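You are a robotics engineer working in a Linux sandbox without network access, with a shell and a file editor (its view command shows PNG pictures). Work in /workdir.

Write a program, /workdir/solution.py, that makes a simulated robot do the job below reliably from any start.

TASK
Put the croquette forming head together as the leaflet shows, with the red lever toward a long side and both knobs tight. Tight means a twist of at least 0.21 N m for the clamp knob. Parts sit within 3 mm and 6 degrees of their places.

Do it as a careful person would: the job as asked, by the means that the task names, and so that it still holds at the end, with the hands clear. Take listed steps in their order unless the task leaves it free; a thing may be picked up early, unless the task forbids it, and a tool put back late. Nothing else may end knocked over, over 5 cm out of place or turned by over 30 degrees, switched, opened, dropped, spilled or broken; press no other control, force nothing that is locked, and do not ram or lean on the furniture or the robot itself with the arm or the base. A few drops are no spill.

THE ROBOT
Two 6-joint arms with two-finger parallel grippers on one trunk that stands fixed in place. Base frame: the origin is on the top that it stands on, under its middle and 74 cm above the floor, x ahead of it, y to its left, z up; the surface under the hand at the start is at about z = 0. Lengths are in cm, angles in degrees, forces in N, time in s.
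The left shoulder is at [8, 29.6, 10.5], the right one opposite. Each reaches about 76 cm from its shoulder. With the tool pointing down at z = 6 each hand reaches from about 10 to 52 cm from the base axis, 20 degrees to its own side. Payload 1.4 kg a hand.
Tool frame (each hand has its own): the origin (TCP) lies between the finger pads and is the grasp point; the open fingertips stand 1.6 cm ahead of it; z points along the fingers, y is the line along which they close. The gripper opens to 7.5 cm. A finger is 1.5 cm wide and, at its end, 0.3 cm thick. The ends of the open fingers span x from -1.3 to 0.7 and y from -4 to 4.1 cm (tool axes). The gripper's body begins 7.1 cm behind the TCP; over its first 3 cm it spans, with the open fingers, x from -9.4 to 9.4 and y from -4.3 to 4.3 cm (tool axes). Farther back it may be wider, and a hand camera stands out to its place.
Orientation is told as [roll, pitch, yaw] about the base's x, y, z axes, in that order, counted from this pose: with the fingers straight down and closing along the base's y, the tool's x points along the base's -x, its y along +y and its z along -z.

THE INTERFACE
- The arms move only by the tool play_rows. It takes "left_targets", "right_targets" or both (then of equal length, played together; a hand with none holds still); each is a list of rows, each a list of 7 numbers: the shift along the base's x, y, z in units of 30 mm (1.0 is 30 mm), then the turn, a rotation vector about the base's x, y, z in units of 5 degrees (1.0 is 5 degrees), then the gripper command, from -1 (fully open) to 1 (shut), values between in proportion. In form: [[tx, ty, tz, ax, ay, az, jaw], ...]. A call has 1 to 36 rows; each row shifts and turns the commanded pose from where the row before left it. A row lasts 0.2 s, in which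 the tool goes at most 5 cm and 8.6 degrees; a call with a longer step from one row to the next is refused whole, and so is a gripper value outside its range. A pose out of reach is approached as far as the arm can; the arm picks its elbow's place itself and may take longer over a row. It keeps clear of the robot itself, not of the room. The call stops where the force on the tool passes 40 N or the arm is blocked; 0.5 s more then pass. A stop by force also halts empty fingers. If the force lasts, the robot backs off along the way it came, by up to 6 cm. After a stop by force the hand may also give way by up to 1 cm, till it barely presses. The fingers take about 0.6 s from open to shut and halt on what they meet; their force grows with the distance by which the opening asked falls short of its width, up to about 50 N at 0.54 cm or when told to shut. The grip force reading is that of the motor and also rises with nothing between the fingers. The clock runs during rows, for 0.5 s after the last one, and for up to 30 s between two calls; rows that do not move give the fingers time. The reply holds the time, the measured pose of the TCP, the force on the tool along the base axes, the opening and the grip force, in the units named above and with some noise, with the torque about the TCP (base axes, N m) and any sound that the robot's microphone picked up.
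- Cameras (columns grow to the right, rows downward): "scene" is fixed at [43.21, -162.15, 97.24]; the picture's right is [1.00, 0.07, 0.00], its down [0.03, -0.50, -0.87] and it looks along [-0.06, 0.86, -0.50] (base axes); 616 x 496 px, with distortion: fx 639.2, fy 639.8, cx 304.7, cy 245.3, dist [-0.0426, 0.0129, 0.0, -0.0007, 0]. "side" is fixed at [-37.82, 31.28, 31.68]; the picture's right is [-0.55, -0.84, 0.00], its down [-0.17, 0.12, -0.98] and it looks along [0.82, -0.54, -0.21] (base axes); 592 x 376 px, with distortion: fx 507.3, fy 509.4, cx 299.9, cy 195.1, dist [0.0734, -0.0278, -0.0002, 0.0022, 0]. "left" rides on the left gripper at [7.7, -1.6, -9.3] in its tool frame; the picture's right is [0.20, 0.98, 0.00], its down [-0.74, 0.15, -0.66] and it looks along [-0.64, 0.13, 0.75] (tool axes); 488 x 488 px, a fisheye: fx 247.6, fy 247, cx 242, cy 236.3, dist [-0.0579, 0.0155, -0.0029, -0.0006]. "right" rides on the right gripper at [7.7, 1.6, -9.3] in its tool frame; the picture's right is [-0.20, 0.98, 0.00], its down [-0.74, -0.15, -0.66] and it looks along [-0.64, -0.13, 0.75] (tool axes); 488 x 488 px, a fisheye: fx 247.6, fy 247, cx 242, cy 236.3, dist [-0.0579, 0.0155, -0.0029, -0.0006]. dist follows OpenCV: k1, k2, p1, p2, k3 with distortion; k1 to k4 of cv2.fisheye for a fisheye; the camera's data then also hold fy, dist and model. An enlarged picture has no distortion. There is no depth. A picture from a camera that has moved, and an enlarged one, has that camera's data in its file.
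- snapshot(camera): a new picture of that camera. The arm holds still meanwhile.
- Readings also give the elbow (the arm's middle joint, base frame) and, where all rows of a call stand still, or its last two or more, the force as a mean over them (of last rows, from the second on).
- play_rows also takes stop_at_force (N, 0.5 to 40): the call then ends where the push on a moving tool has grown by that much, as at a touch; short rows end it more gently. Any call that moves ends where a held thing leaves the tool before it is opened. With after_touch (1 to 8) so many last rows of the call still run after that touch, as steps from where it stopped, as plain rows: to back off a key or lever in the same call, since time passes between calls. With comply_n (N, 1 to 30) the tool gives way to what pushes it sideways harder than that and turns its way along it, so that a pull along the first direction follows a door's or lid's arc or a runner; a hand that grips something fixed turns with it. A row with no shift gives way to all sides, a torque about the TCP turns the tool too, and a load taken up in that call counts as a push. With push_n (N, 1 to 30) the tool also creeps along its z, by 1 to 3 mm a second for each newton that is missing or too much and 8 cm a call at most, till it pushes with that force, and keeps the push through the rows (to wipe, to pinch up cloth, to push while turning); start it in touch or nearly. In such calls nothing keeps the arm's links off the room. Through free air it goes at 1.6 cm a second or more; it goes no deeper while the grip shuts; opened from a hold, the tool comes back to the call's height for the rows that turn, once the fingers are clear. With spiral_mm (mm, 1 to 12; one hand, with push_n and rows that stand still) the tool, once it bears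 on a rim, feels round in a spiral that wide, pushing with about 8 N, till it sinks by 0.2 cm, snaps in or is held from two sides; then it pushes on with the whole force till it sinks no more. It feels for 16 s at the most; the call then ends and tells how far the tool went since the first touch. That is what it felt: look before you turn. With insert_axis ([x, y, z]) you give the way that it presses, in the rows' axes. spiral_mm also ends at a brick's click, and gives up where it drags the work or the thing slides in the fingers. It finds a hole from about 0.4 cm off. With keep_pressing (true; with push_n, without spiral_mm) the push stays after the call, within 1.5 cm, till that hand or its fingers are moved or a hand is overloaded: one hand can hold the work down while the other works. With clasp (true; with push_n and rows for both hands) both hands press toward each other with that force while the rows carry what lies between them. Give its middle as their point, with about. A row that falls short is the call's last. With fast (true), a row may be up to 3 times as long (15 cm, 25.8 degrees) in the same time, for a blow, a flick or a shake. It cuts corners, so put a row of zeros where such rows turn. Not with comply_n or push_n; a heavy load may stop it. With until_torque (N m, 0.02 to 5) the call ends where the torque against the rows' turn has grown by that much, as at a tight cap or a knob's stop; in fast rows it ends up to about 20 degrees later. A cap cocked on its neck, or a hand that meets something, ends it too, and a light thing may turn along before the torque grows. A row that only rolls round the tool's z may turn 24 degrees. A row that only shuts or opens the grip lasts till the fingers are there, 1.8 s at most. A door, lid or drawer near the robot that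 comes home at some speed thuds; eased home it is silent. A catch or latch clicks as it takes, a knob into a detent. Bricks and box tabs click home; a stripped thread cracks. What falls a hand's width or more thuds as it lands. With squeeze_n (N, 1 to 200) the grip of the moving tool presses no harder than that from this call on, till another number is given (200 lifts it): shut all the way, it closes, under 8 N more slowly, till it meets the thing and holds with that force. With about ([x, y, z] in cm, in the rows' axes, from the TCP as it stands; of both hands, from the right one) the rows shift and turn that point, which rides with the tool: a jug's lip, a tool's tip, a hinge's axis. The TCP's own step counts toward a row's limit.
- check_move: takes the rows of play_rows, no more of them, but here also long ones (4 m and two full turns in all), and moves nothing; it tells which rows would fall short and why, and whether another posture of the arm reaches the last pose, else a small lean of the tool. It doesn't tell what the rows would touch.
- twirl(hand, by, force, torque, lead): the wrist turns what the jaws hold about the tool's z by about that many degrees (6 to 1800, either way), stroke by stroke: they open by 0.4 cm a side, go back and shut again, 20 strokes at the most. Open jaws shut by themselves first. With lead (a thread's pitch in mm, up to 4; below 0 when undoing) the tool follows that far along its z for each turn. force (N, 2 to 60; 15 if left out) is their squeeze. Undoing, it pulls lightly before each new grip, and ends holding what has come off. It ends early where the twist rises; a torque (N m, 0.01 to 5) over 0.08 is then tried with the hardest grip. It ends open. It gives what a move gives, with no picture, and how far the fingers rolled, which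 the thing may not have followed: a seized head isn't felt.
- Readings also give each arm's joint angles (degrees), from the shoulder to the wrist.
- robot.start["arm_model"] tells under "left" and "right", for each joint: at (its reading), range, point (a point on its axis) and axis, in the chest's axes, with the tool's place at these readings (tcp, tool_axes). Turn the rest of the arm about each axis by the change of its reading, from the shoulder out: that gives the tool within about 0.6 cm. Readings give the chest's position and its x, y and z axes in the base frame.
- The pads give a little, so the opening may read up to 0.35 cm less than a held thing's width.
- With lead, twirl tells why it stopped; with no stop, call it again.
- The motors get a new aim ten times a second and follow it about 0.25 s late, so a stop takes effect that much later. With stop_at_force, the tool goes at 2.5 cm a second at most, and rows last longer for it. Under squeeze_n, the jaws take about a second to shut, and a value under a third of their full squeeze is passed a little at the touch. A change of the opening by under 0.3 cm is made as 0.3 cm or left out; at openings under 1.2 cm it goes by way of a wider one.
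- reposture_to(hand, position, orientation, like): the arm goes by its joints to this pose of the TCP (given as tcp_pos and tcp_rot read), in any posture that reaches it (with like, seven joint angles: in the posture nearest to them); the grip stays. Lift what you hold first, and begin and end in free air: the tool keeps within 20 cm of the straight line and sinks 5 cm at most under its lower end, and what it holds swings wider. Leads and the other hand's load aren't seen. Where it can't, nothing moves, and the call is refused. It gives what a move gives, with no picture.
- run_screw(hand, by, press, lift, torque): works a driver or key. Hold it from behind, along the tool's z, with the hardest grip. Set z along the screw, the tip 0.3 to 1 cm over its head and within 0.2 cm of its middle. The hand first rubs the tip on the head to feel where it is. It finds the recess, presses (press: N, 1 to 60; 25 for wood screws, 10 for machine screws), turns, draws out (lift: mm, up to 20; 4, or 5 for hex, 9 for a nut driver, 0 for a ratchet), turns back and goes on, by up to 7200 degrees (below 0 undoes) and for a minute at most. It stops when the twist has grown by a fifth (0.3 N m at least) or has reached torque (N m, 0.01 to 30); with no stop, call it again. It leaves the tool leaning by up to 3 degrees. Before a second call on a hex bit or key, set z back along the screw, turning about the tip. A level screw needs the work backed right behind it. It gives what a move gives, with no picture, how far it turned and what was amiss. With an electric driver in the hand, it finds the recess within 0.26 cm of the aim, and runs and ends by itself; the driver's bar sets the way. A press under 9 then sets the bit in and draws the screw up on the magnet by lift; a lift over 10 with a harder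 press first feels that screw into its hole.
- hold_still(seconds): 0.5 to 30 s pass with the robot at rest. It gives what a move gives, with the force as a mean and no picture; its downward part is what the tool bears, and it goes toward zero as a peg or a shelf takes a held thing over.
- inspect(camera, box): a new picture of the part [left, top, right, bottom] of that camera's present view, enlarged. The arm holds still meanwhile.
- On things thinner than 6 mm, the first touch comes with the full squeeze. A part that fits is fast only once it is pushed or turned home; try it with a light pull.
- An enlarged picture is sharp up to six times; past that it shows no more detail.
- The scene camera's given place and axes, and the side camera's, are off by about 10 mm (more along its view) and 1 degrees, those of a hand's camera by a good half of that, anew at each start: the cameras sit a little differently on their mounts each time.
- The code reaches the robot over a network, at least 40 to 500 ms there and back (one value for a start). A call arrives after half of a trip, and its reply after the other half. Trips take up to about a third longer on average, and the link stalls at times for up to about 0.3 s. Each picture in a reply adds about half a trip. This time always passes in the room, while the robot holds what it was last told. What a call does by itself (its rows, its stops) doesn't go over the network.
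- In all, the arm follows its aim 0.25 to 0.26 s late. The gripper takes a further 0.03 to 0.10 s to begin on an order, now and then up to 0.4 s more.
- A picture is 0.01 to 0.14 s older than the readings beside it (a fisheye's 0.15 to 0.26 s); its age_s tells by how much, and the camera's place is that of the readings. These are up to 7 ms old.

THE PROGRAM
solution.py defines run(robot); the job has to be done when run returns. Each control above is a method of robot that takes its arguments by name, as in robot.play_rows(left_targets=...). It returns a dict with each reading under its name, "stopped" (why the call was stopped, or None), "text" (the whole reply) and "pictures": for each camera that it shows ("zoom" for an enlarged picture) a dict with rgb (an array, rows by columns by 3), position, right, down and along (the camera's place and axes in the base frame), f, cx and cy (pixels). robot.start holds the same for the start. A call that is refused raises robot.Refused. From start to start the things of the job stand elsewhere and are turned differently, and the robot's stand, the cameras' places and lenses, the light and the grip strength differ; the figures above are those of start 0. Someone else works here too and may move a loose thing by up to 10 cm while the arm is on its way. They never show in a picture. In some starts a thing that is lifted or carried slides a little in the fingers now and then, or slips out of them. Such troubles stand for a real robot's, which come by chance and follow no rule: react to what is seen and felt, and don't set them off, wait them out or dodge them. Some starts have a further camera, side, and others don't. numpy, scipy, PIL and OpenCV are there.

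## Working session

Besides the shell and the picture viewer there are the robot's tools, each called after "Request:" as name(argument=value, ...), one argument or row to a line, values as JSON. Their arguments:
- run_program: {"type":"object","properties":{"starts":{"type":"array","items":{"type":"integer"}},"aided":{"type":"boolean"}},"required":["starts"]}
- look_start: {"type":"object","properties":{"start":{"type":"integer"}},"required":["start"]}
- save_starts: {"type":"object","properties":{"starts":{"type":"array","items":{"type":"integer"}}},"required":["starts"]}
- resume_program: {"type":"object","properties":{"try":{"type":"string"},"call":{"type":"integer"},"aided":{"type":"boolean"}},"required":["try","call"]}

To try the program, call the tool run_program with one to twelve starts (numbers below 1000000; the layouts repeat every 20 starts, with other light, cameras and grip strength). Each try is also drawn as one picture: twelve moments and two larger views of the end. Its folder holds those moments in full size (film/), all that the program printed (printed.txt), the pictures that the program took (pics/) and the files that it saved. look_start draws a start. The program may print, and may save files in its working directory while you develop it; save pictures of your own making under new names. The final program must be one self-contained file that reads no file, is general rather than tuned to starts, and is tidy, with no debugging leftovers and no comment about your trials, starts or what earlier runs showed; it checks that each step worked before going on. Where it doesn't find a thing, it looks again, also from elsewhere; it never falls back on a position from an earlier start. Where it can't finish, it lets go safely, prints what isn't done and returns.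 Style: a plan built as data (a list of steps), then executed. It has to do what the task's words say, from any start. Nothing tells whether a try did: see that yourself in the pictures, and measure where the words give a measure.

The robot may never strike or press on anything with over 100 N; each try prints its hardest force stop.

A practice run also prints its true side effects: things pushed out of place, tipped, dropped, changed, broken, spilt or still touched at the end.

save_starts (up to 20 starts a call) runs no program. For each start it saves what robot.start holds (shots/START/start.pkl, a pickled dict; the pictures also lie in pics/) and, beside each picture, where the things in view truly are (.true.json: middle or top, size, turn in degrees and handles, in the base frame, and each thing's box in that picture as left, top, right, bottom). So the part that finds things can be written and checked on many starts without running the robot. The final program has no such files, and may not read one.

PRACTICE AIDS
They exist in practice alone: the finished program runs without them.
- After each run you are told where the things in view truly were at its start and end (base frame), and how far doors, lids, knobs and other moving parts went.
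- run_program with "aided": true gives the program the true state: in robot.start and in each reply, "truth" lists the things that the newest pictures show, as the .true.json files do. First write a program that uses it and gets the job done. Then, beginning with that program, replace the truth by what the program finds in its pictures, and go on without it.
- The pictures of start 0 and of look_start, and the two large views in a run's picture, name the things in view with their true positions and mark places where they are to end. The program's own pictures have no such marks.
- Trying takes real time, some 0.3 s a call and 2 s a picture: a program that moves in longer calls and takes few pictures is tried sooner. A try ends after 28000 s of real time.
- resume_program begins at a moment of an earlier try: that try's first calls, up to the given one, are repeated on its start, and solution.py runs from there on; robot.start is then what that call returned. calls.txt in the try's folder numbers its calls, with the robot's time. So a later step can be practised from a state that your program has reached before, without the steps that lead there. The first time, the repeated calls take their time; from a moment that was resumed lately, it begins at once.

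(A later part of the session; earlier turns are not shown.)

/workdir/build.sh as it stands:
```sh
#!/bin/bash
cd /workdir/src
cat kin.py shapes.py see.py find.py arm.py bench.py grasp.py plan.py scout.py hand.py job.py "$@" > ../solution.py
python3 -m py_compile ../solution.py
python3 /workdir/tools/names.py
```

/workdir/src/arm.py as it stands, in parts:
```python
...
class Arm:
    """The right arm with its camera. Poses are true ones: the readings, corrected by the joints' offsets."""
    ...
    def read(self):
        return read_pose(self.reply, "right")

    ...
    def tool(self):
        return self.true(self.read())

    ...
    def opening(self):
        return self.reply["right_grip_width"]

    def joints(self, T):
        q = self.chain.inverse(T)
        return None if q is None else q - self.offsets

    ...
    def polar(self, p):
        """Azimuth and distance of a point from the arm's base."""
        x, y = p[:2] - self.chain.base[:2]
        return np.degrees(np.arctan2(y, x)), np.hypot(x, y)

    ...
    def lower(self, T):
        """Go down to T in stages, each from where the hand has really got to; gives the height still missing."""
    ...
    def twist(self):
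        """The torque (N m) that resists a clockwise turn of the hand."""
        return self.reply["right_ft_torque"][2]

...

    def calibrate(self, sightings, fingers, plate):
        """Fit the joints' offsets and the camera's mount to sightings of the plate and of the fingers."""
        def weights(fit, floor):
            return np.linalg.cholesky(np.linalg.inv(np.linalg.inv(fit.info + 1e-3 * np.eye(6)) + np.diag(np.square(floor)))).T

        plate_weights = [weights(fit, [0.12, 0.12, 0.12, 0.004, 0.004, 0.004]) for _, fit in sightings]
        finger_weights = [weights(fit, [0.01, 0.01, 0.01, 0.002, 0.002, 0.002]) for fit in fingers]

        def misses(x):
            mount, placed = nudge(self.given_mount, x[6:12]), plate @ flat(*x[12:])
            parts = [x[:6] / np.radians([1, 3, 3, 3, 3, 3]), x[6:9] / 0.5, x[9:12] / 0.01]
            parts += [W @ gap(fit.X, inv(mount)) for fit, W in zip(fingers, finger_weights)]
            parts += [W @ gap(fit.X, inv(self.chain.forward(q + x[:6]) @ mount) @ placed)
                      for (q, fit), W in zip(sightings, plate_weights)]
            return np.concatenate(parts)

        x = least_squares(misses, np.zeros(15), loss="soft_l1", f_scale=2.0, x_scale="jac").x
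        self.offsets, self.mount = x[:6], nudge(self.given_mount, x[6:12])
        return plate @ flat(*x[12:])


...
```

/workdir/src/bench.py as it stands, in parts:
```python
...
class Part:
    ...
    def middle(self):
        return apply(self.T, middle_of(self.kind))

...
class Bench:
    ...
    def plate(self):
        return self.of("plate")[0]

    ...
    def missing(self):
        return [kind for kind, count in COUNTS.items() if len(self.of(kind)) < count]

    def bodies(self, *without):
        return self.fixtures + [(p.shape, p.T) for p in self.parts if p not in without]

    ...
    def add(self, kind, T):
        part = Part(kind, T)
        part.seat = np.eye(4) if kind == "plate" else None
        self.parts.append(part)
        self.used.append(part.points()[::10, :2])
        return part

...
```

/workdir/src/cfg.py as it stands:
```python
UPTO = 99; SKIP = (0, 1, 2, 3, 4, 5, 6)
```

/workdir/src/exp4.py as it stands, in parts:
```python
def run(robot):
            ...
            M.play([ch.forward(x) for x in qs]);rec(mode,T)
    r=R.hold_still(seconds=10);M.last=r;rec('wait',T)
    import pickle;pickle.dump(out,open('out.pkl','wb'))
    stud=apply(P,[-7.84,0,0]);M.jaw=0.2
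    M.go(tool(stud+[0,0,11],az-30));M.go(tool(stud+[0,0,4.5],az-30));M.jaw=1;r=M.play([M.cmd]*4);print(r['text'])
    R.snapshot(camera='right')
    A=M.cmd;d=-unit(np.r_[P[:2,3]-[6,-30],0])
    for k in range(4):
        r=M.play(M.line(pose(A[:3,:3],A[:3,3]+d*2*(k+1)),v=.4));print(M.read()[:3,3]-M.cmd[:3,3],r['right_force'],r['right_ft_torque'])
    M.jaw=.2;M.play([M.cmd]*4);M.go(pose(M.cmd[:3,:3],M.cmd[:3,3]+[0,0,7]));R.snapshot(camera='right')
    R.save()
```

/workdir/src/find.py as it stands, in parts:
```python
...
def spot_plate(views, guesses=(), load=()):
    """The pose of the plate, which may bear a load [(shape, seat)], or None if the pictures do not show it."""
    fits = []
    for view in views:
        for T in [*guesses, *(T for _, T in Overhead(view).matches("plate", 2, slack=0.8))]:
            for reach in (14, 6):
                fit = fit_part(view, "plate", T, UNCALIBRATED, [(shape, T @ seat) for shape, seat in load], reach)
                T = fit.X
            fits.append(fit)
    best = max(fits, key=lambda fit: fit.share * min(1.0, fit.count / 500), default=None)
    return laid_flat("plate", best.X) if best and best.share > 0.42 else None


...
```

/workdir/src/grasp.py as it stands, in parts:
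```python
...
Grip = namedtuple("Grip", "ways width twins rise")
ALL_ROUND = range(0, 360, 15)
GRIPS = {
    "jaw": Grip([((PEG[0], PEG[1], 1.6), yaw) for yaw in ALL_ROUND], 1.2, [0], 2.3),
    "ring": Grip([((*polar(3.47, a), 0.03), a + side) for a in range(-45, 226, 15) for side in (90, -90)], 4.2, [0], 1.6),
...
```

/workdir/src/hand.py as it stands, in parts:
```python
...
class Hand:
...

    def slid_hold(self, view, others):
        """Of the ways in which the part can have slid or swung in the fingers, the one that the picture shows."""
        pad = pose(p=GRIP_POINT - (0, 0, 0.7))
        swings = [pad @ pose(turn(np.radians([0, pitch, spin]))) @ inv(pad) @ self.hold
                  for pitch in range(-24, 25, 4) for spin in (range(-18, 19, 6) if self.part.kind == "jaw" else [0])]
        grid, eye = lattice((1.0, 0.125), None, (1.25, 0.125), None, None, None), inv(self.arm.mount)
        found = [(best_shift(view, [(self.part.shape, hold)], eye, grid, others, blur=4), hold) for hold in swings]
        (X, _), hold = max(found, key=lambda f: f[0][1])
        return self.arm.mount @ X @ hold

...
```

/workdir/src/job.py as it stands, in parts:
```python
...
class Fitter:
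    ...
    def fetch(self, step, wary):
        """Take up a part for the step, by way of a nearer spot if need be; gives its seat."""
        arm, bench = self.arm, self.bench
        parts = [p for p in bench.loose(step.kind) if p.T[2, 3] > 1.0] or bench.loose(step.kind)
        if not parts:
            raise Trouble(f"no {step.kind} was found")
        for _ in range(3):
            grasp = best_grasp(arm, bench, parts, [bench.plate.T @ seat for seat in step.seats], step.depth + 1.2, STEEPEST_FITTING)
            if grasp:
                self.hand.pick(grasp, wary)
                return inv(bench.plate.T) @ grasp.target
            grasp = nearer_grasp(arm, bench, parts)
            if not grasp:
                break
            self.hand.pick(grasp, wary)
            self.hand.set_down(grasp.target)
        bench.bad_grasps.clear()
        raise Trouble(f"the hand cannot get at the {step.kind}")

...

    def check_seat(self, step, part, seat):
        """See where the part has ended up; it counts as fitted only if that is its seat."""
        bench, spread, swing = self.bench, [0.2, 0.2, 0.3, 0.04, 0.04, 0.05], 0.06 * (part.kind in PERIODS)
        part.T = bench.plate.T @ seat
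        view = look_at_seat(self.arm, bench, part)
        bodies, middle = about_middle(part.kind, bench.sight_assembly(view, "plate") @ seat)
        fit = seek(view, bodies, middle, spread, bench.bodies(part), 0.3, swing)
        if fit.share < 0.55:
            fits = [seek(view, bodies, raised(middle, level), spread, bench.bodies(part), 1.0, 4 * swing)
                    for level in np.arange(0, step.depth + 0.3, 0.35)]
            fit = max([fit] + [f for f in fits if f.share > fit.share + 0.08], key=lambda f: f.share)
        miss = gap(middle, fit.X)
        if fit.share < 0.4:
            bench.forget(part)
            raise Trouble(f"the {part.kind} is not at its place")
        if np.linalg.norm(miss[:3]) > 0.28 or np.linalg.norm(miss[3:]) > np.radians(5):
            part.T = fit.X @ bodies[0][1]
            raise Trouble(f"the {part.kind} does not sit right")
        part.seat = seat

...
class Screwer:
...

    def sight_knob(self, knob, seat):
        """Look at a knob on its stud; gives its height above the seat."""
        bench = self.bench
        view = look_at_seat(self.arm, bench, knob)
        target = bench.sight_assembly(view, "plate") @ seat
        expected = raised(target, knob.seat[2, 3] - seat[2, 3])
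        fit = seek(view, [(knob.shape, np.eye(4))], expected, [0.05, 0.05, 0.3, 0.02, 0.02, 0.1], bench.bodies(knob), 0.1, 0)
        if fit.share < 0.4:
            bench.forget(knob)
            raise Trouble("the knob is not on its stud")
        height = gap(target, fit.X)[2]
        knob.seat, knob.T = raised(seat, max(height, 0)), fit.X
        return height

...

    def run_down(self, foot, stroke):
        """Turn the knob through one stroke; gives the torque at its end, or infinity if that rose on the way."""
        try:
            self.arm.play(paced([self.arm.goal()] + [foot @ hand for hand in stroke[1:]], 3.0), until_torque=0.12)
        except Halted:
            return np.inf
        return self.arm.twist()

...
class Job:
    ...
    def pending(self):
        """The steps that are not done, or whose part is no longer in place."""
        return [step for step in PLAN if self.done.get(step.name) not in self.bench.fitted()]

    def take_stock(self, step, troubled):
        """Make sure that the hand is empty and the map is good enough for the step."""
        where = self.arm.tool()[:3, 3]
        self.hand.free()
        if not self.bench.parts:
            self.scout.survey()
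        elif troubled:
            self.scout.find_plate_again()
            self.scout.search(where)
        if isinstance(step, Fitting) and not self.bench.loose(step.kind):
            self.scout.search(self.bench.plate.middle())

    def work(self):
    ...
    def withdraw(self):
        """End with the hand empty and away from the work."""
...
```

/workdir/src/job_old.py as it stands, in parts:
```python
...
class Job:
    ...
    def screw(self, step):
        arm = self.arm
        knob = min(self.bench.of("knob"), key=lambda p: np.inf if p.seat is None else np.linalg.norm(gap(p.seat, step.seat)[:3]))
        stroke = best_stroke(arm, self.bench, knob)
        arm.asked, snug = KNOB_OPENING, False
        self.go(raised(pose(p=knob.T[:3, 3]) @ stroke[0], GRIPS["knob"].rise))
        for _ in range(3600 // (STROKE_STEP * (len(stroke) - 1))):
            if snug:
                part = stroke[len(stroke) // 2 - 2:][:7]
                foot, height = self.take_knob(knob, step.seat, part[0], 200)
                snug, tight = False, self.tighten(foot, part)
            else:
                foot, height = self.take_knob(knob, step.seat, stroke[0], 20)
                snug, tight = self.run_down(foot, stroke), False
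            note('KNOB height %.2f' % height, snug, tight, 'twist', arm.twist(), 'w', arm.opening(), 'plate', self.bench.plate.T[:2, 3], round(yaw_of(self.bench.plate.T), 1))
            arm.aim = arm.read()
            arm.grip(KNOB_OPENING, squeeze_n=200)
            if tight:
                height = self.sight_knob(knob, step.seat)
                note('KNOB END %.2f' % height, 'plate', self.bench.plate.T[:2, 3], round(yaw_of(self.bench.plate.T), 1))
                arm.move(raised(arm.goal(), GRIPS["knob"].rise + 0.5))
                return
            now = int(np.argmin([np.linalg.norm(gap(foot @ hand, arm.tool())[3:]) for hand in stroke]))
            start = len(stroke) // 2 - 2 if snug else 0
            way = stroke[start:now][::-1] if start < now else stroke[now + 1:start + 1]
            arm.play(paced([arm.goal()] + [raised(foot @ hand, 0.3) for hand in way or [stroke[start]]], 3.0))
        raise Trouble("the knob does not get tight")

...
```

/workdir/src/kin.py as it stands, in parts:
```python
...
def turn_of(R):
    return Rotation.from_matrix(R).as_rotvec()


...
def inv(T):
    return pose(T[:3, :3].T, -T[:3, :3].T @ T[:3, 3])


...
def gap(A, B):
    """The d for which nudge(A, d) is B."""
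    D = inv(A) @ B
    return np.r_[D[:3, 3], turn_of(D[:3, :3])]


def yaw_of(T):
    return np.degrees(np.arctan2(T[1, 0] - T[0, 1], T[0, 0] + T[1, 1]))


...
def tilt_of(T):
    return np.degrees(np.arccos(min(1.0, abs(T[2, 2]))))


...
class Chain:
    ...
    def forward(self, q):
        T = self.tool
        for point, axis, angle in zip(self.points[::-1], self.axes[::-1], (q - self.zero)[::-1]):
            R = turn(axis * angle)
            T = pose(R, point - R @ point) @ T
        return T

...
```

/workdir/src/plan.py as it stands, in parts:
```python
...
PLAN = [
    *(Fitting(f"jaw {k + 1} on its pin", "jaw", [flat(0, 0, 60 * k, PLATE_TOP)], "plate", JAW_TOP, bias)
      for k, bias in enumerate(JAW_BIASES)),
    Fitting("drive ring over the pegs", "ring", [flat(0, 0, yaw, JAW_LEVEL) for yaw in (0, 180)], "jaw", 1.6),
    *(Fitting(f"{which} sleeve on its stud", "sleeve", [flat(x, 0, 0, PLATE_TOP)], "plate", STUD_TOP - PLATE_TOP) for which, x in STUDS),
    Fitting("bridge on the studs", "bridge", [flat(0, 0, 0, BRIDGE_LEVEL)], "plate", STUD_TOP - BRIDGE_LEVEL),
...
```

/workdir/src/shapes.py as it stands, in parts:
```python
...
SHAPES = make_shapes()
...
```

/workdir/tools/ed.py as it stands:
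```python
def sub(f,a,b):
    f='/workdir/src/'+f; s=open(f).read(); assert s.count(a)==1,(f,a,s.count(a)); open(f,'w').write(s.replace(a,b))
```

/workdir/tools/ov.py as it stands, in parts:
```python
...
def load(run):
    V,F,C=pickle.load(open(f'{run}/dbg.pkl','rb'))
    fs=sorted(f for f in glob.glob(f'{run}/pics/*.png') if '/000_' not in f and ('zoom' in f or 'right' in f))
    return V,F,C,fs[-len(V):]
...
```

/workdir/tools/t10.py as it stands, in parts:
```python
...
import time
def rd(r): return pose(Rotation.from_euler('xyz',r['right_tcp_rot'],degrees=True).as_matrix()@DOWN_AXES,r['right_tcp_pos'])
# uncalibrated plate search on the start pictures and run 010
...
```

```bash
cd /workdir && python3 - <<'E'
exec(open('/workdir/tools/ed.py').read())
sub('grasp.py','ALL_ROUND = range(0, 360, 15)','ALL_ROUND = range(0, 360, 5)')
sub('grasp.py','for yaw in ALL_ROUND], 1.2','for yaw in range(0, 360, 15)], 1.2')
E
cat > src/debug.py <<'E'


# ================= development layer (not part of the final program)
import pickle as _pk, time as _time, traceback as _tb, os as _os
np.set_printoptions(precision=2, suppress=True, linewidth=220)
_LOG = open('log.txt', 'w'); _T0 = _time.time(); _VIEWS = []; _FITS = []; _DEG = np.array([1, 1, 1, 57.3, 57.3, 57.3]); _ST = {'n': 0, 'job': None, 'truth': []}
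def note(*a):
    print('%4d %4.0f' % (_ST['n'], _time.time() - _T0), *a, file=_LOG, flush=True)
class _Robot:
    def __init__(s, r): s.r = r; s.start = r.start; s.Refused = r.Refused; s.calls = []
    def __getattr__(s, n):
        def f(**k):
            r = getattr(s.r, n)(**k); _ST['n'] += 1
            s.calls.append((n, {a: b for a, b in k.items() if 'targets' not in a}, {a: b for a, b in r.items() if a not in ('pictures', 'text')}))
            if 'sound' in r.get('text', '').lower() or 'hear' in r.get('text', '').lower(): note('TEXT', [l for l in r['text'].split('\n') if 'sound' in l.lower() or 'hear' in l.lower()])
            if r.get('stopped'): note('STOPPED', r['stopped'][:90], r.get('right_tcp_pos'), 'w', r.get('right_grip_width'))
            if np.linalg.norm(r.get('right_force', 0)) > 15: note('FORCE', r['right_force'])
            return r
        return f
_look = Arm.look
def _look2(s, box=None):
    v = _look(s, box); v.id = len(_VIEWS)
    _VIEWS.append({k: x for k, x in v.__dict__.items() if k not in ('rgb', 'image', 'fields', 'hidden')} | {'n': _ST['n'], 'mount': s.mount}); return v
Arm.look = _look2
_NAME = {id(s): k for k, s in SHAPES.items()}
_fit_edges = fit_edges
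def fit_edges(view, bodies, X, spread, others=(), reach=10, prior=None):
    f = _fit_edges(view, bodies, X, spread, others, reach, prior)
    if _ST.get('rec') and hasattr(view, 'id'):
        nm = lambda B: [(_NAME.get(id(s)), b) for s, b in B if id(s) in _NAME]
        _FITS.append((view.id, nm(bodies), f.X, nm(others), f.share, X if prior is None else prior, spread))
        note('   fit v%d %s share %.2f n %d' % (view.id, _NAME.get(id(bodies[0][0])), f.share, f.count), gap(X if prior is None else prior, f.X) * _DEG)
    return f
def _wrap(cls, name, after=None, before=None):
    old = getattr(cls, name)
    def f(s, *a, **k):
        if before: before(s, *a, **k)
        r = old(s, *a, **k)
        if after: after(s, r, *a, **k)
        return r
    setattr(cls, name, f)
def _base(A, B): return np.r_[B[:3, 3] - A[:3, 3], np.degrees(turn_of(B[:3, :3] @ A[:3, :3].T))]
_F = lambda arm: np.array(arm.reply.get('right_force'))
def _quiet(cls, name):
    old = getattr(cls, name)
    def f(*a, **k):
        was = _ST.get('rec'); _ST['rec'] = False
        try: return old(*a, **k)
        finally: _ST['rec'] = was
    setattr(cls, name, f)
for _c, _n in ((Bench, 'detect'), (Bench, 'review'), (Scout, 'survey'), (Scout, 'find_plate_again')): _quiet(_c, _n)
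_wrap(Arm, 'settle', lambda s, r, T, *a: note('   settle', _base(T, s.tool()), _F(s)))
_wrap(Arm, 'calibrate', lambda s, r, S, F, P: note('calibrate', len(S), len(F), np.degrees(s.offsets), gap(s.given_mount, s.mount) * _DEG, 'rms', np.array([gap(s.chain.forward(q + s.offsets) @ s.mount, r @ inv(f.X)) for q, f in S]).std(0) * _DEG))
_wrap(Arm, 'lower', lambda s, r, T: note('   lower', _base(T, s.tool()), _F(s)))
_wrap(Hand, 'pick', lambda s, r, g, w: note('  picked w %.2f' % s.arm.opening(), 'hold vs plan', gap(inv(g.hand), s.hold) * _DEG), lambda s, g, w: note('  pick', g.part.kind, 'cost %.1f' % g.cost, 'az/r', np.array(s.arm.polar(g.part.middle())), 'q', np.degrees(s.arm.joints(g.part.T @ g.hand)).round(), 'lean %.0f' % tilt_of(g.hand)))
_wrap(Hand, 'slid_hold', lambda s, r, *a: note('  SLID?', gap(s.hold, r) * _DEG))
_wrap(Hand, 'set_down', None, lambda s, T: note('  SETDOWN', s.part.kind, T[:2, 3]))
_wrap(Fitter, 'level', lambda s, r, T: note('  level', gap(T, s.arm.tool() @ s.hand.hold) * _DEG, _F(s.arm)))
_wrap(Fitter, 'insert', None, lambda s, T: note('  insert'))
_wrap(Fitter, 'check_seat', None, lambda s, *a: note('  check'))
_wrap(Screwer, 'sight_knob', lambda s, r, *a: note('  KNOB height %.2f' % r, 'plate', s.bench.plate.T[:2, 3], round(yaw_of(s.bench.plate.T), 1)))
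_wrap(Screwer, 'run_down', lambda s, r, *a: note('  RUN %.2f' % r, 'w', s.arm.opening()))
_wrap(Screwer, 'tighten', lambda s, r, f, st, idle: note('  TIGHTEN', r, 'idle %.2f' % idle, np.array([c[2]['right_ft_torque'][2] for c in _ST['robot'].calls[_ST['t0']:]])), lambda s, *a: _ST.update(t0=len(_ST['robot'].calls)))
_wrap(Bench, 'forget', None, lambda s, p: note('  FORGET', p.kind, p.middle()))
_wrap(Bench, 'add', lambda s, p, *a: note('  part', p.kind, p.middle()[:2], round(yaw_of(p.T))))
_wrap(Scout, 'search', lambda s, r, p: note('SEARCHED', s.bench.missing()), lambda s, p: note('SEARCH', p))
_wrap(Scout, 'survey', lambda s, r: note('SURVEYED', s.bench.missing()))
_wrap(Scout, 'find_plate_again', lambda s, r: note('REPLATE', gap(_ST['pl'], s.bench.plate.T) * _DEG), lambda s: _ST.update(pl=s.bench.plate.T))
def _stock(job, step, troubled):
    if job.bench.parts and not troubled: _save(job, PLAN.index(step))
    note('STEP', PLAN.index(step), step.name, 'AGAIN' * troubled)
_wrap(Job, 'take_stock', None, _stock)
_misalignment = misalignment
def misalignment(kind, miss):
    r = _misalignment(kind, miss); note('  MISS %.3f' % r, miss * _DEG); return r
_print = print
def print(*a, **k):
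    if 'file' not in k: note('TROUBLE', *a)
    _print(*a, **k)
def _save(job, k):
    a, b = job.arm, job.bench
    _pk.dump(dict(offsets=a.offsets, mount=a.mount, given=a.given_mount, aim=a.aim, asked=a.asked, parts=[(p.kind, p.T, p.seat) for p in b.parts], done={n: b.parts.index(p) for n, p in job.done.items() if p in b.parts}, leaflet=b.fixtures[1][1], used=b.used, n=_ST['n'], start={k: x for k, x in _ST['start'].items() if k != 'pictures'} | {'pictures': {'right': _ST['start']['pictures']['right']}}), open('state%d.pkl' % k, 'wb'))
def _restore(robot, fn):
    d = _pk.load(open(fn, 'rb')); robot.start = _ST['start'] = d['start']; job = Job(robot); a, b = job.arm, job.bench
    a.offsets, a.mount, a.aim, a.asked = d['offsets'], d['mount'], d['aim'], d['asked']
    for kind, T, seat in d['parts']: b.add(kind, T).seat = seat
    job.done = {n: b.parts[i] for n, i in d['done'].items()}
    b.fixtures.append((SHAPES['leaflet'], d['leaflet'])); b.used = d['used']; _ST['n'] = d['n']
    a.reply = robot.hold_still(seconds=0.5)
    return job
RESUME = None; SKIP = ()
_run = run
def run(robot):
    robot = _ST['robot'] = _Robot(robot); _ST['start'] = robot.start; _ST['rec'] = True
    PLAN[:] = [s for k, s in enumerate(PLAN) if k not in SKIP]
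    try:
        if RESUME:
            job = _restore(robot, RESUME); job.work(); job.withdraw(); print([s.name for s in job.pending()])
        else: _run(robot)
    except Exception as e:
        note('FAILED', repr(e), _tb.format_exc()[-900:]); print('FAILED', repr(e))
    print('calls', _ST['n'], 'time', round(_time.time() - _T0))
    _pk.dump((_VIEWS, _FITS, robot.calls), open('dbg.pkl', 'wb'))
E
echo "" > src/cfg.py; ./build.sh debug.py cfg.py; python3 tools/t15.py
```

```text
0 8s 632 j j j j j j r s s b k (180/0) k (160/14) n[42/46/e42/r0 1.5] t[42/-33/e46/r0 1.4]^16
1 5s 623 j j j j j j r s s b k (180/0) k (180/7) n[38/0/e48/r0 1.1] t^16
2 5s 647 j j j j j j r s s b k (180/0) k (180/0) n[42/0/e41/r0 1.3] t^16
3 4s 590 j j j j j j r s s b k (120/19) k (180/0) n t^16
4 5s 600 j j j j j j r s s b k (180/0) k (160/7) n t^16
5 4s 567 j j j j j j r s s b k (180/0) k (180/0) n t^16
6 5s 634 j j j j j j:19/-63/e48/r0 2.3 r s s b k (180/0) k[32/5/e34/r0 1.2] (180/7) n t^16
7 6s 670 j j j j j j[32/-11/e47/r0 1.0] r s s b:11/35/e93/r0 2.8 k (180/0) k (120/14) n[38/24/e28/r0 1.4] t^16
8 6s 658 j j j j j j:7/55/e147/r0 2.8 r s s b k (180/7) k[50/28/e26/r13 2.8] (120/25) n t^16
9 4s 561 j j j j j j r s s b k (180/0) k (180/7) n:24/-114/e26/r0 3.5 t^16
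10 4s 564 j j j j j j r s s b k (180/0) k (180/0) n t^16
11 4s 582 j j j j j j r s s b k (180/0) k (180/7) n t^16
12 5s 614 j j j j j j r s s b k (180/0) k (180/7) n[32/-4/e33/r0 1.0] t:11/29/e104/r0 2.2^16
13 4s 595 j j j j j j r s s b k (180/0) k (180/0) n t^16
14 5s 610 j j j j j j r s s b k (180/0) k (180/0) n[32/-5/e37/r0 1.0] t^16
15 5s 695 j j j j j j[11/28/e144/r0 0.7] r s s[38/-1/e36/r0 1.1] b k (180/0) k (180/7) n t^16
16 6s 682 j j j j j j:25/46/e48/r0 2.0 r s s[42/-10/e36/r0 1.3] b k (180/0) k (180/0) n[32/-4/e50/r0 1.0] t^16
17 4s 654 j j j j j j r:25/-7/e26/r0 2.2 s s b:24/-106/e146/r0 4.5 k (180/0) k (180/0) n t^16
18 5s 648 j j j j j j r s s b:24/-107/e150/r0 3.6 k (180/0) k (180/0) n t[42/2/e38/r0 1.3]^16
19 5s 648 j j j j j j:0/-108/e36/r0 2.9 r s s b k (180/0) k (180/0) n[32/-2/e43/r0 1.0] t^16
```

Request:
run_program(
  starts=[20,21,22,23,24,25,26,27,28,29,30,31],
  aided=true,
)

```text
start 20: the program ran to its end; ended at 1776 s after 692 calls; force stops 0; side effects: none; picture: runs/020_start20/film.png
truly, at the start (base frame, cm): forming head plate middle [46.4, -19.6, 3.6], turned -47.0 degrees; iris jaw middle [26.9, -16.0, 1.5], turned -10.0 degrees; iris jaw middle [22.2, 13.5, 1.5], turned -157.0 degrees; iris jaw middle [34.5, -26.8, 1.5], turned -51.0 degrees; iris jaw middle [19.4, -24.0, 1.5], turned -50.0 degrees; iris jaw middle [37.2, -5.9, 1.5], turned -114.0 degrees; iris jaw middle [17.6, 3.3, 1.5], turned 127.0 degrees; drive ring middle [55.5, -37.0, 1.7], turned 128.0 degrees; bridge plate middle [28.1, -36.5, 0.5], turned -54.0 degrees; dough nozzle middle [63.2, -17.0, 1.7], turned -35.0 degrees; filling tube middle [65.5, -22.4, 2.2], turned -57.0 degrees; spacer sleeve middle [50.6, -8.5, 1.6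], turned -139.0 degrees; spacer sleeve middle [44.9, -33.3, 1.6], turned 29.0 degrees; clamp knob middle [38.4, 5.9, 0.9], turned 59.0 degrees; clamp knob middle [26.8, 1.6, 0.9], turned 175.0 degrees; forming head leaflet middle [56.6, 11.5, 13.3], turned -44.0 degrees
truly, at the end (base frame, cm): forming head plate middle [46.4, -19.6, 3.6], turned -47.0 degrees; iris jaw middle [49.0, -21.3, 3.1], turned -46.0 degrees; iris jaw middle [46.3, -16.5, 3.1], turned 73.0 degrees; iris jaw middle [46.3, -22.8, 3.1], turned -107.0 degrees; iris jaw middle [49.0, -18.2, 3.1], turned 15.0 degrees; iris jaw middle [43.7, -21.2, 3.1], turned -167.0 degrees; iris jaw middle [43.6, -18.1, 3.1], turned 133.0 degrees; drive ring middle [47.9, -18.1, 4.7], turned 133.0 degrees; bridge plate middle [46.4, -19.6, 5.3], turned -47.0 degrees; dough nozzle middle [46.4, -19.6, 6.6], turned 14.0 degrees; filling tube middle [46.4, -19.6, 7.5], turned -90.0 degrees; spacer sleeve middle [41.1, -13.9, 3.2], turned 176.0 degrees; spacer sleeve middle [51.7, -25.3, 3.2], turned 28.0 degrees; clamp knob middle [51.7, -25.3, 6.7], turned -7.0 degrees; clamp knob middle [41.0, -14.0, 6.7], turned 120.0 degrees
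nozzle in the bridge: something has been moved
The forming head is put together.
calls 692 time 4474

start 21: the program ran to its end; ended at 1780 s after 628 calls; force stops 0; side effects: none; picture: runs/020_start21/film.png
truly, at the start (base frame, cm): forming head plate middle [42.2, -20.5, 3.6], turned -44.0 degrees; iris jaw middle [7.5, -11.6, 1.5], turned 111.0 degrees; iris jaw middle [13.0, -1.9, 1.5], turned 78.0 degrees; iris jaw middle [27.2, 0.6, 1.5], turned 85.0 degrees; iris jaw middle [14.2, -23.8, 1.5], turned 109.0 degrees; iris jaw middle [39.3, -1.2, 1.5], turned -12.0 degrees; iris jaw middle [32.4, 7.3, 1.5], turned -135.0 degrees; drive ring middle [56.6, -32.1, 1.7], turned 131.0 degrees; bridge plate middle [35.1, -42.4, 0.5], turned -44.0 degrees; dough nozzle middle [66.1, -18.2, 1.7], turned -145.0 degrees; filling tube middle [21.9, -22.2, 2.2], turned -55.0 degrees; spacer sleeve middle [49.0, -9.3, 1.6], turned 158.0 degrees; spacer sleeve middle [33.4, -27.0, 1.6], turned 145.0 degrees; clamp knob middle [23.8, -7.9, 0.9], turned -16.0 degrees; clamp knob middle [41.5, -37.3, 0.9], turned -32.0 degrees; forming head leaflet middle [53.6, 9.8, 13.3], turned -45.0 degrees
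truly, at the end (base frame, cm): forming head plate middle [42.2, -20.5, 3.6], turned -44.0 degrees; iris jaw middle [39.4, -19.0, 3.1], turned 136.0 degrees; iris jaw middle [44.9, -22.0, 3.1], turned -43.0 degrees; iris jaw middle [44.8, -18.9, 3.1], turned 16.0 degrees; iris jaw middle [42.1, -17.4, 3.1], turned 76.0 degrees; iris jaw middle [42.2, -23.6, 3.1], turned -103.0 degrees; iris jaw middle [39.5, -22.2, 3.1], turned -164.0 degrees; drive ring middle [43.6, -19.1, 4.7], turned 135.0 degrees; bridge plate middle [42.2, -20.5, 5.3], turned -44.0 degrees; dough nozzle middle [42.2, -20.4, 6.6], turned -148.0 degrees; filling tube middle [42.2, -20.4, 7.5], turned -48.0 degrees; spacer sleeve middle [36.6, -15.0, 3.2], turned 134.0 degrees; spacer sleeve middle [47.8, -25.9, 3.2], turned 136.0 degrees; clamp knob middle [47.8, -25.9, 6.7], turned -85.0 degrees; clamp knob middle [36.6, -15.0, 6.7], turned -17.0 degrees
jaw 4 on its pin: something has been moved
nozzle in the bridge: something has been moved
The forming head is put together.
calls 628 time 4467

start 22: the program ran to its end; ended at 1988 s after 716 calls; force stops 0; side effects: none; picture: runs/020_start22/film.png
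truly, at the start (base frame, cm): forming head plate middle [38.0, -13.6, 3.6], turned -56.0 degrees; iris jaw middle [19.2, -8.4, 1.5], turned 74.0 degrees; iris jaw middle [24.2, 13.9, 1.5], turned 123.0 degrees; iris jaw middle [20.2, 6.0, 1.5], turned -125.0 degrees; iris jaw middle [12.4, -17.8, 1.5], turned -93.0 degrees; iris jaw middle [34.7, 8.2, 1.5], turned -38.0 degrees; iris jaw middle [27.7, -0.3, 1.5], turned 39.0 degrees; drive ring middle [59.6, -24.7, 1.7], turned 125.0 degrees; bridge plate middle [22.7, -25.8, 0.5], turned 49.0 degrees; dough nozzle middle [66.9, -10.6, 1.7], turned 17.0 degrees; filling tube middle [31.8, -27.3, 2.2], turned -80.0 degrees; spacer sleeve middle [40.1, -39.0, 1.6], turned -29.0 degrees; spacer sleeve middle [47.5, -40.7, 1.6], turned -107.0 degrees; clamp knob middle [42.1, 2.6, 0.9], turned -163.0 degrees; clamp knob middle [49.3, -1.3, 0.9], turned 59.0 degrees; forming head leaflet middle [53.9, 15.5, 13.3], turned -46.0 degrees
truly, at the end (base frame, cm): forming head plate middle [37.9, -13.6, 3.6], turned -56.0 degrees; iris jaw middle [40.8, -12.5, 3.1], turned 4.0 degrees; iris jaw middle [38.4, -10.6, 3.1], turned 65.0 degrees; iris jaw middle [35.5, -11.7, 3.1], turned 125.0 degrees; iris jaw middle [35.0, -14.8, 3.1], turned -175.0 degrees; iris jaw middle [37.4, -16.7, 3.1], turned -114.0 degrees; iris jaw middle [40.3, -15.7, 3.1], turned -55.0 degrees; drive ring middle [39.6, -12.5, 4.7], turned 124.0 degrees; bridge plate middle [37.9, -13.7, 5.3], turned -56.0 degrees; dough nozzle middle [37.9, -13.7, 6.6], turned 28.0 degrees; filling tube middle [37.9, -13.8, 7.5], turned -55.0 degrees; spacer sleeve middle [42.3, -20.1, 3.2], turned 5.0 degrees; spacer sleeve middle [33.6, -7.1, 3.2], turned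 -64.0 degrees; clamp knob middle [42.3, -20.1, 6.7], turned 140.0 degrees; clamp knob middle [33.5, -7.2, 6.7], turned 29.0 degrees
second knob screwed tight: the knob is stiff but not down
second knob screwed tight: the knob is stiff but not down
nozzle in the bridge: something has been moved
The forming head is put together.
calls 716 time 4463

start 23: the program ran to its end; ended at 1635 s after 726 calls; force stops 0; side effects: none; picture: runs/020_start23/film.png
truly, at the start (base frame, cm): forming head plate middle [46.1, -14.4, 3.6], turned -117.0 degrees; iris jaw middle [41.5, 8.2, 1.5], turned -30.0 degrees; iris jaw middle [30.3, -9.6, 1.5], turned 81.0 degrees; iris jaw middle [16.9, 11.4, 1.5], turned -27.0 degrees; iris jaw middle [17.4, -2.9, 1.5], turned -142.0 degrees; iris jaw middle [34.1, 2.5, 1.5], turned 74.0 degrees; iris jaw middle [28.4, 10.5, 1.5], turned -120.0 degrees; drive ring middle [54.6, -32.4, 1.7], turned -35.0 degrees; bridge plate middle [26.0, -34.9, 0.5], turned -56.0 degrees; dough nozzle middle [43.8, -41.7, 1.7], turned 77.0 degrees; filling tube middle [15.2, -10.5, 2.2], turned 80.0 degrees; spacer sleeve middle [51.6, -0.4, 1.6], turned -73.0 degrees; spacer sleeve middle [32.0, -26.6, 1.6], turned -62.0 degrees; clamp knob middle [32.1, 16.1, 0.9], turned 51.0 degrees; clamp knob middle [60.8, -18.4, 0.9], turned 67.0 degrees; forming head leaflet middle [53.7, 16.9, 13.3], turned -45.0 degrees
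truly, at the end (base frame, cm): forming head plate middle [46.1, -14.3, 3.6], turned -117.0 degrees; iris jaw middle [48.4, -16.4, 3.1], turned -56.0 degrees; iris jaw middle [49.0, -13.4, 3.1], turned 4.0 degrees; iris jaw middle [45.4, -17.4, 3.1], turned -116.0 degrees; iris jaw middle [43.6, -12.2, 3.1], turned 123.0 degrees; iris jaw middle [46.6, -11.3, 3.1], turned 62.0 degrees; iris jaw middle [43.1, -15.4, 3.1], turned -177.0 degrees; drive ring middle [48.0, -15.4, 4.7], turned 62.0 degrees; bridge plate middle [46.1, -14.3, 5.3], turned 63.0 degrees; dough nozzle middle [43.8, -41.7, 1.7], turned 77.0 degrees; filling tube middle [15.2, -10.5, 2.2], turned 80.0 degrees; spacer sleeve middle [49.7, -7.4, 3.2], turned -75.0 degrees; spacer sleeve middle [42.5, -21.2, 3.2], turned -56.0 degrees; clamp knob middle [42.5, -21.2, 6.7], turned -21.0 degrees; clamp knob middle [49.6, -7.4, 7.4], turned 88.0 degrees
second knob on its stud: the knob does not sit right
second knob on its stud: the knob does not sit right
second knob on its stud: the knob does not sit right
second knob on its stud: the knob does not sit right
second knob on its stud: the knob does not sit right
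second knob on its stud: the knob does not sit right
second knob on its stud: the knob does not sit right
Not done: second knob on its stud; second knob screwed tight; nozzle in the bridge; filling tube in the nozzle
calls 726 time 4017

start 24: the program ran to its end; ended at 479 s after 210 calls; force stops 0; side effects: none; picture: runs/020_start24/film.png
truly, at the start (base frame, cm): forming head plate middle [45.2, -30.2, 3.6], turned -43.0 degrees; iris jaw middle [29.5, -3.8, 1.5], turned 144.0 degrees; iris jaw middle [35.9, 1.5, 1.5], turned 52.0 degrees; iris jaw middle [25.1, -10.3, 1.5], turned 133.0 degrees; iris jaw middle [28.2, -22.9, 1.5], turned 39.0 degrees; iris jaw middle [33.7, -15.7, 1.5], turned -124.0 degrees; iris jaw middle [42.2, -4.8, 1.5], turned 151.0 degrees; drive ring middle [61.3, -39.9, 1.7], turned 131.0 degrees; bridge plate middle [27.0, -43.6, 0.5], turned 7.0 degrees; dough nozzle middle [61.3, -24.3, 1.7], turned -49.0 degrees; filling tube middle [56.1, -19.1, 2.2], turned -61.0 degrees; spacer sleeve middle [48.4, -44.7, 1.6], turned -179.0 degrees; spacer sleeve middle [41.6, -55.5, 1.6], turned 146.0 degrees; clamp knob middle [23.6, -27.9, 0.9], turned 165.0 degrees; clamp knob middle [46.3, -12.2, 0.9], turned 172.0 degrees; forming head leaflet middle [61.7, 2.1, 13.3], turned -45.0 degrees
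truly, at the end (base frame, cm): forming head plate middle [45.2, -30.2, 3.6], turned -43.0 degrees; iris jaw middle [42.4, -28.7, 3.1], turned 138.0 degrees; iris jaw middle [45.4, -33.3, 3.1], turned -102.0 degrees; iris jaw middle [47.8, -28.5, 3.1], turned 18.0 degrees; iris jaw middle [48.0, -31.6, 3.1], turned -43.0 degrees; iris jaw middle [42.6, -31.9, 3.1], turned -162.0 degrees; iris jaw middle [45.0, -27.0, 3.1], turned 77.0 degrees; drive ring middle [61.3, -39.9, 1.7], turned 131.0 degrees; bridge plate middle [27.0, -43.6, 0.5], turned 7.0 degrees; dough nozzle middle [61.3, -24.3, 1.7], turned -49.0 degrees; filling tube middle [56.1, -19.1, 2.2], turned -61.0 degrees; spacer sleeve middle [48.4, -44.7, 1.6], turned -179.0 degrees; spacer sleeve middle [41.6, -55.5, 1.6], turned 146.0 degrees; clamp knob middle [23.6, -27.9, 0.9], turned 165.0 degrees; clamp knob middle [46.3, -12.2, 0.9], turned 172.0 degrees
drive ring over the pegs: something has been moved
FAILED TypeError("unsupported operand type(s) for +: 'NoneType' and 'float'")
calls 210 time 1417

start 25: the program ran to its end; ended at 1671 s after 678 calls; force stops 0; side effects: none; picture: runs/020_start25/film.png
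truly, at the start (base frame, cm): forming head plate middle [36.1, -13.5, 3.6], turned -48.0 degrees; iris jaw middle [12.6, -15.3, 1.5], turned 110.0 degrees; iris jaw middle [33.5, 13.3, 1.5], turned -151.0 degrees; iris jaw middle [18.6, -2.1, 1.5], turned 46.0 degrees; iris jaw middle [25.9, 6.0, 1.5], turned 35.0 degrees; iris jaw middle [10.9, 12.6, 1.5], turned -18.0 degrees; iris jaw middle [50.3, -4.0, 1.5], turned -133.0 degrees; drive ring middle [51.0, -23.6, 1.7], turned 137.0 degrees; bridge plate middle [30.3, -38.6, 0.5], turned 147.0 degrees; dough nozzle middle [58.2, -13.4, 1.7], turned 174.0 degrees; filling tube middle [56.5, -6.8, 2.2], turned 28.0 degrees; spacer sleeve middle [61.0, -25.8, 1.6], turned 93.0 degrees; spacer sleeve middle [20.7, -13.1, 1.6], turned -107.0 degrees; clamp knob middle [24.1, -17.3, 0.9], turned 156.0 degrees; clamp knob middle [44.0, 0.5, 0.9], turned 142.0 degrees; forming head leaflet middle [53.6, 16.9, 13.3], turned -45.0 degrees
truly, at the end (base frame, cm): forming head plate middle [36.0, -13.5, 3.6], turned -49.0 degrees; iris jaw middle [33.4, -11.9, 3.1], turned 130.0 degrees; iris jaw middle [33.3, -15.0, 3.1], turned -168.0 degrees; iris jaw middle [38.7, -15.2, 3.1], turned -49.0 degrees; iris jaw middle [35.9, -16.7, 3.1], turned -108.0 degrees; iris jaw middle [36.1, -10.4, 3.1], turned 71.0 degrees; iris jaw middle [38.7, -12.1, 3.1], turned 12.0 degrees; drive ring middle [37.6, -12.2, 4.7], turned 131.0 degrees; bridge plate middle [36.0, -13.5, 5.3], turned 131.0 degrees; dough nozzle middle [36.0, -13.6, 6.6], turned -176.0 degrees; filling tube middle [36.0, -13.6, 7.5], turned 29.0 degrees; spacer sleeve middle [30.9, -7.6, 3.2], turned 113.0 degrees; spacer sleeve middle [41.3, -19.4, 3.2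], turned -155.0 degrees; clamp knob middle [41.2, -19.4, 6.7], turned 111.0 degrees; clamp knob middle [30.9, -7.7, 6.7], turned 121.0 degrees
jaw 2 on its pin: the base plate is not where it was
second sleeve on its stud: something has been moved
The forming head is put together.
calls 678 time 4265

start 26: the program ran to its end; ended at 1726 s after 666 calls; force stops 0; side effects: none; picture: runs/020_start26/film.png
truly, at the start (base frame, cm): forming head plate middle [40.4, -12.4, 3.6], turned -40.0 degrees; iris jaw middle [12.2, 2.5, 1.5], turned 91.0 degrees; iris jaw middle [23.9, -18.6, 1.5], turned 144.0 degrees; iris jaw middle [20.8, 12.0, 1.5], turned -67.0 degrees; iris jaw middle [27.5, -0.6, 1.5], turned 24.0 degrees; iris jaw middle [49.6, -4.7, 1.5], turned 48.0 degrees; iris jaw middle [32.8, 12.6, 1.5], turned -152.0 degrees; drive ring middle [55.0, -28.1, 1.7], turned -112.0 degrees; bridge plate middle [24.8, -32.0, 0.5], turned 32.0 degrees; dough nozzle middle [34.0, -36.3, 1.7], turned 19.0 degrees; filling tube middle [43.3, 4.6, 2.2], turned -135.0 degrees; spacer sleeve middle [37.6, -26.5, 1.6], turned -47.0 degrees; spacer sleeve middle [49.1, -38.9, 1.6], turned -97.0 degrees; clamp knob middle [62.3, -8.4, 0.9], turned -105.0 degrees; clamp knob middle [18.0, -10.2, 0.9], turned 127.0 degrees; forming head leaflet middle [52.2, 16.5, 13.3], turned -45.0 degrees
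truly, at the end (base frame, cm): forming head plate middle [40.4, -12.4, 3.6], turned -40.0 degrees; iris jaw middle [43.2, -13.6, 3.1], turned -41.0 degrees; iris jaw middle [37.5, -11.1, 3.1], turned 139.0 degrees; iris jaw middle [37.9, -14.2, 3.1], turned -161.0 degrees; iris jaw middle [40.7, -15.5, 3.1], turned -100.0 degrees; iris jaw middle [42.8, -10.5, 3.1], turned 19.0 degrees; iris jaw middle [40.0, -9.3, 3.1], turned 80.0 degrees; drive ring middle [38.9, -14.1, 4.7], turned -40.0 degrees; bridge plate middle [40.4, -12.4, 5.3], turned -40.0 degrees; dough nozzle middle [40.4, -12.4, 6.6], turned 58.0 degrees; filling tube middle [40.4, -12.4, 7.5], turned -148.0 degrees; spacer sleeve middle [46.4, -17.4, 3.2], turned -51.0 degrees; spacer sleeve middle [34.5, -7.3, 3.2], turned -61.0 degrees; clamp knob middle [34.4, -7.3, 6.7], turned -148.0 degrees; clamp knob middle [46.3, -17.4, 6.7], turned 60.0 degrees
second sleeve on its stud: something has been moved
The forming head is put together.
calls 666 time 4424

start 27: the program ran to its end; ended at 622 s after 277 calls; force stops 6, the hardest at 40 N; side effects: none; picture: runs/020_start27/film.png
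truly, at the start (base frame, cm): forming head plate middle [46.5, -17.2, 3.6], turned -37.0 degrees; iris jaw middle [18.0, -33.2, 1.5], turned -95.0 degrees; iris jaw middle [22.6, -20.8, 1.5], turned -139.0 degrees; iris jaw middle [31.8, 10.6, 1.5], turned -103.0 degrees; iris jaw middle [30.3, -11.4, 1.5], turned -156.0 degrees; iris jaw middle [61.3, -11.6, 1.5], turned -135.0 degrees; iris jaw middle [40.0, -1.7, 1.5], turned -40.0 degrees; drive ring middle [62.9, -34.0, 1.7], turned -100.0 degrees; bridge plate middle [37.6, -29.9, 0.5], turned -44.0 degrees; dough nozzle middle [66.3, -16.4, 1.7], turned -114.0 degrees; filling tube middle [55.0, -4.4, 2.2], turned 3.0 degrees; spacer sleeve middle [36.4, -36.7, 1.6], turned 129.0 degrees; spacer sleeve middle [46.2, -41.8, 1.6], turned -120.0 degrees; clamp knob middle [30.9, -0.2, 0.9], turned -65.0 degrees; clamp knob middle [52.4, -43.5, 0.9], turned -62.0 degrees; forming head leaflet middle [58.4, 11.7, 13.3], turned -44.0 degrees
truly, at the end (base frame, cm): forming head plate middle [46.5, -17.2, 3.6], turned -37.0 degrees; iris jaw middle [49.0, -15.2, 3.1], turned 22.0 degrees; iris jaw middle [44.1, -19.3, 3.1], turned -157.0 degrees; iris jaw middle [49.5, -18.3, 3.1], turned -37.0 degrees; iris jaw middle [43.7, -16.1, 3.1], turned 143.0 degrees; iris jaw middle [46.0, -14.1, 3.1], turned 83.0 degrees; iris jaw middle [47.0, -20.4, 3.1], turned -96.0 degrees; drive ring middle [62.9, -34.0, 1.7], turned -100.0 degrees; bridge plate middle [37.6, -29.9, 0.5], turned -44.0 degrees; dough nozzle middle [66.3, -16.4, 1.7], turned -114.0 degrees; filling tube middle [55.0, -4.4, 2.2], turned 3.0 degrees; spacer sleeve middle [36.4, -36.7, 1.6], turned 129.0 degrees; spacer sleeve middle [46.2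, -41.8, 1.6], turned -120.0 degrees; clamp knob middle [30.9, -0.2, 0.9], turned -65.0 degrees; clamp knob middle [52.4, -43.5, 0.9], turned -62.0 degrees
jaw 1 on its pin: the arm stopped (stopped in row 14 (right hand): the force on the tool passed its limit at 40 N (the readings are from after the stop); the commanded pose is now the measured one)
jaw 1 on its pin: the arm stopped (stopped in row 4 (right hand): the force on the tool passed its limit at 40 N (the readings are from after the stop); the commanded pose is now the measured one)
drive ring over the pegs: the arm stopped (stopped in row 8 (right hand): the force on the tool passed its limit at 40 N (the readings are from after the stop); the commanded pose is now the measured one)
drive ring over the pegs: the arm stopped (stopped in row 4 (right hand): the force on the tool passed its limit at 40 N (the readings are from after the stop); the commanded pose is now the measured one)
drive ring over the pegs: the arm stopped (stopped in row 5 (right hand): the force on the tool passed its limit at 40 N (the readings are from after the stop); the commanded pose is now the measured one)
drive ring over the pegs: the arm stopped (stopped in row 5 (right hand): the force on the tool passed its limit at 40 N (the readings are from after the stop); the commanded pose is now the measured one)
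FAILED TypeError("unsupported operand type(s) for +: 'NoneType' and 'float'")
calls 277 time 1547

start 28: the simulator could not run this start; take another

start 29: the program did not end by itself; ended at 107 s after 48 calls; force stops 0; side effects: none; picture: runs/020_start29/film.png
truly, at the start (base frame, cm): forming head plate middle [42.0, -12.5, 3.6], turned -34.0 degrees; iris jaw middle [15.9, -20.0, 1.5], turned -102.0 degrees; iris jaw middle [18.8, 1.5, 1.5], turned 92.0 degrees; iris jaw middle [42.3, 7.1, 1.5], turned -127.0 degrees; iris jaw middle [9.2, -11.9, 1.5], turned 85.0 degrees; iris jaw middle [28.1, 7.5, 1.5], turned -60.0 degrees; iris jaw middle [21.8, -10.0, 1.5], turned 38.0 degrees; drive ring middle [54.8, -24.8, 1.7], turned 135.0 degrees; bridge plate middle [30.5, -21.7, 0.5], turned -42.0 degrees; dough nozzle middle [61.0, -11.3, 1.7], turned 92.0 degrees; filling tube middle [50.6, -2.7, 2.2], turned -109.0 degrees; spacer sleeve middle [43.4, -32.2, 1.6], turned 106.0 degrees; spacer sleeve middle [50.2, -35.0, 1.6], turned 38.0 degrees; clamp knob middle [27.1, 18.9, 0.9], turned 167.0 degrees; clamp knob middle [24.3, -26.2, 0.9], turned -179.0 degrees; forming head leaflet middle [53.6, 16.9, 13.3], turned -45.0 degrees
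truly, at the end (base frame, cm): forming head plate middle [42.0, -12.5, 3.6], turned -34.0 degrees; iris jaw middle [15.9, -20.0, 1.5], turned -102.0 degrees; iris jaw middle [18.8, 1.5, 1.5], turned 92.0 degrees; iris jaw middle [42.3, 7.1, 1.5], turned -127.0 degrees; iris jaw middle [9.2, -11.9, 1.5], turned 85.0 degrees; iris jaw middle [28.1, 7.5, 1.5], turned -60.0 degrees; iris jaw middle [21.8, -10.0, 1.5], turned 38.0 degrees; drive ring middle [54.8, -24.8, 1.7], turned 135.0 degrees; bridge plate middle [30.5, -21.7, 0.5], turned -42.0 degrees; dough nozzle middle [61.0, -11.3, 1.7], turned 92.0 degrees; filling tube middle [50.6, -2.7, 2.2], turned -109.0 degrees; spacer sleeve middle [43.4, -32.2, 1.6], turned 106.0 degrees; spacer sleeve middle [50.2, -35.0, 1.6], turned 38.0 degrees; clamp knob middle [27.1, 18.9, 0.9], turned 167.0 degrees; clamp knob middle [24.3, -26.2, 0.9], turned -179.0 degrees; forming head leaflet middle [53.6, 16.9, 13.3], turned -45.0 degrees

start 30: the simulator could not run this start; take another

start 31: the program ran to its end; ended at 1625 s after 610 calls; force stops 0; side effects: none; picture: runs/020_start31/film.png
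truly, at the start (base frame, cm): forming head plate middle [40.6, -12.2, 3.6], turned -44.0 degrees; iris jaw middle [18.8, -4.4, 1.5], turned -154.0 degrees; iris jaw middle [50.5, -2.2, 1.5], turned -33.0 degrees; iris jaw middle [15.4, -18.4, 1.5], turned -92.0 degrees; iris jaw middle [16.2, 13.0, 1.5], turned -90.0 degrees; iris jaw middle [28.5, -0.9, 1.5], turned -151.0 degrees; iris jaw middle [26.0, 9.3, 1.5], turned 12.0 degrees; drive ring middle [56.7, -25.8, 1.7], turned 129.0 degrees; bridge plate middle [31.1, -18.8, 0.5], turned -43.0 degrees; dough nozzle middle [35.6, -39.5, 1.7], turned -131.0 degrees; filling tube middle [41.4, 2.4, 2.2], turned -105.0 degrees; spacer sleeve middle [44.3, -31.5, 1.6], turned -84.0 degrees; spacer sleeve middle [23.3, -32.8, 1.6], turned 107.0 degrees; clamp knob middle [28.8, -36.5, 0.9], turned 93.0 degrees; clamp knob middle [58.4, -9.1, 0.9], turned 10.0 degrees; forming head leaflet middle [54.2, 15.4, 13.3], turned -45.0 degrees
truly, at the end (base frame, cm): forming head plate middle [40.5, -12.2, 3.6], turned -44.0 degrees; iris jaw middle [37.8, -10.8, 3.1], turned 136.0 degrees; iris jaw middle [43.2, -10.5, 3.1], turned 18.0 degrees; iris jaw middle [43.3, -13.7, 3.1], turned -42.0 degrees; iris jaw middle [40.4, -9.1, 3.1], turned 76.0 degrees; iris jaw middle [37.9, -13.9, 3.1], turned -164.0 degrees; iris jaw middle [40.7, -15.4, 3.1], turned -103.0 degrees; drive ring middle [42.0, -10.7, 4.7], turned 137.0 degrees; bridge plate middle [40.6, -12.2, 5.3], turned -44.0 degrees; dough nozzle middle [40.6, -12.3, 6.6], turned -90.0 degrees; filling tube middle [40.6, -12.4, 7.5], turned -123.0 degrees; spacer sleeve middle [46.2, -17.5, 3.2], turned -86.0 degrees; spacer sleeve middle [34.9, -6.8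, 3.2], turned -139.0 degrees; clamp knob middle [46.2, -17.6, 6.7], turned 97.0 degrees; clamp knob middle [34.9, -6.8, 6.7], turned 2.0 degrees
second sleeve on its stud: something has been moved
The forming head is put together.
calls 610 time 4376
```

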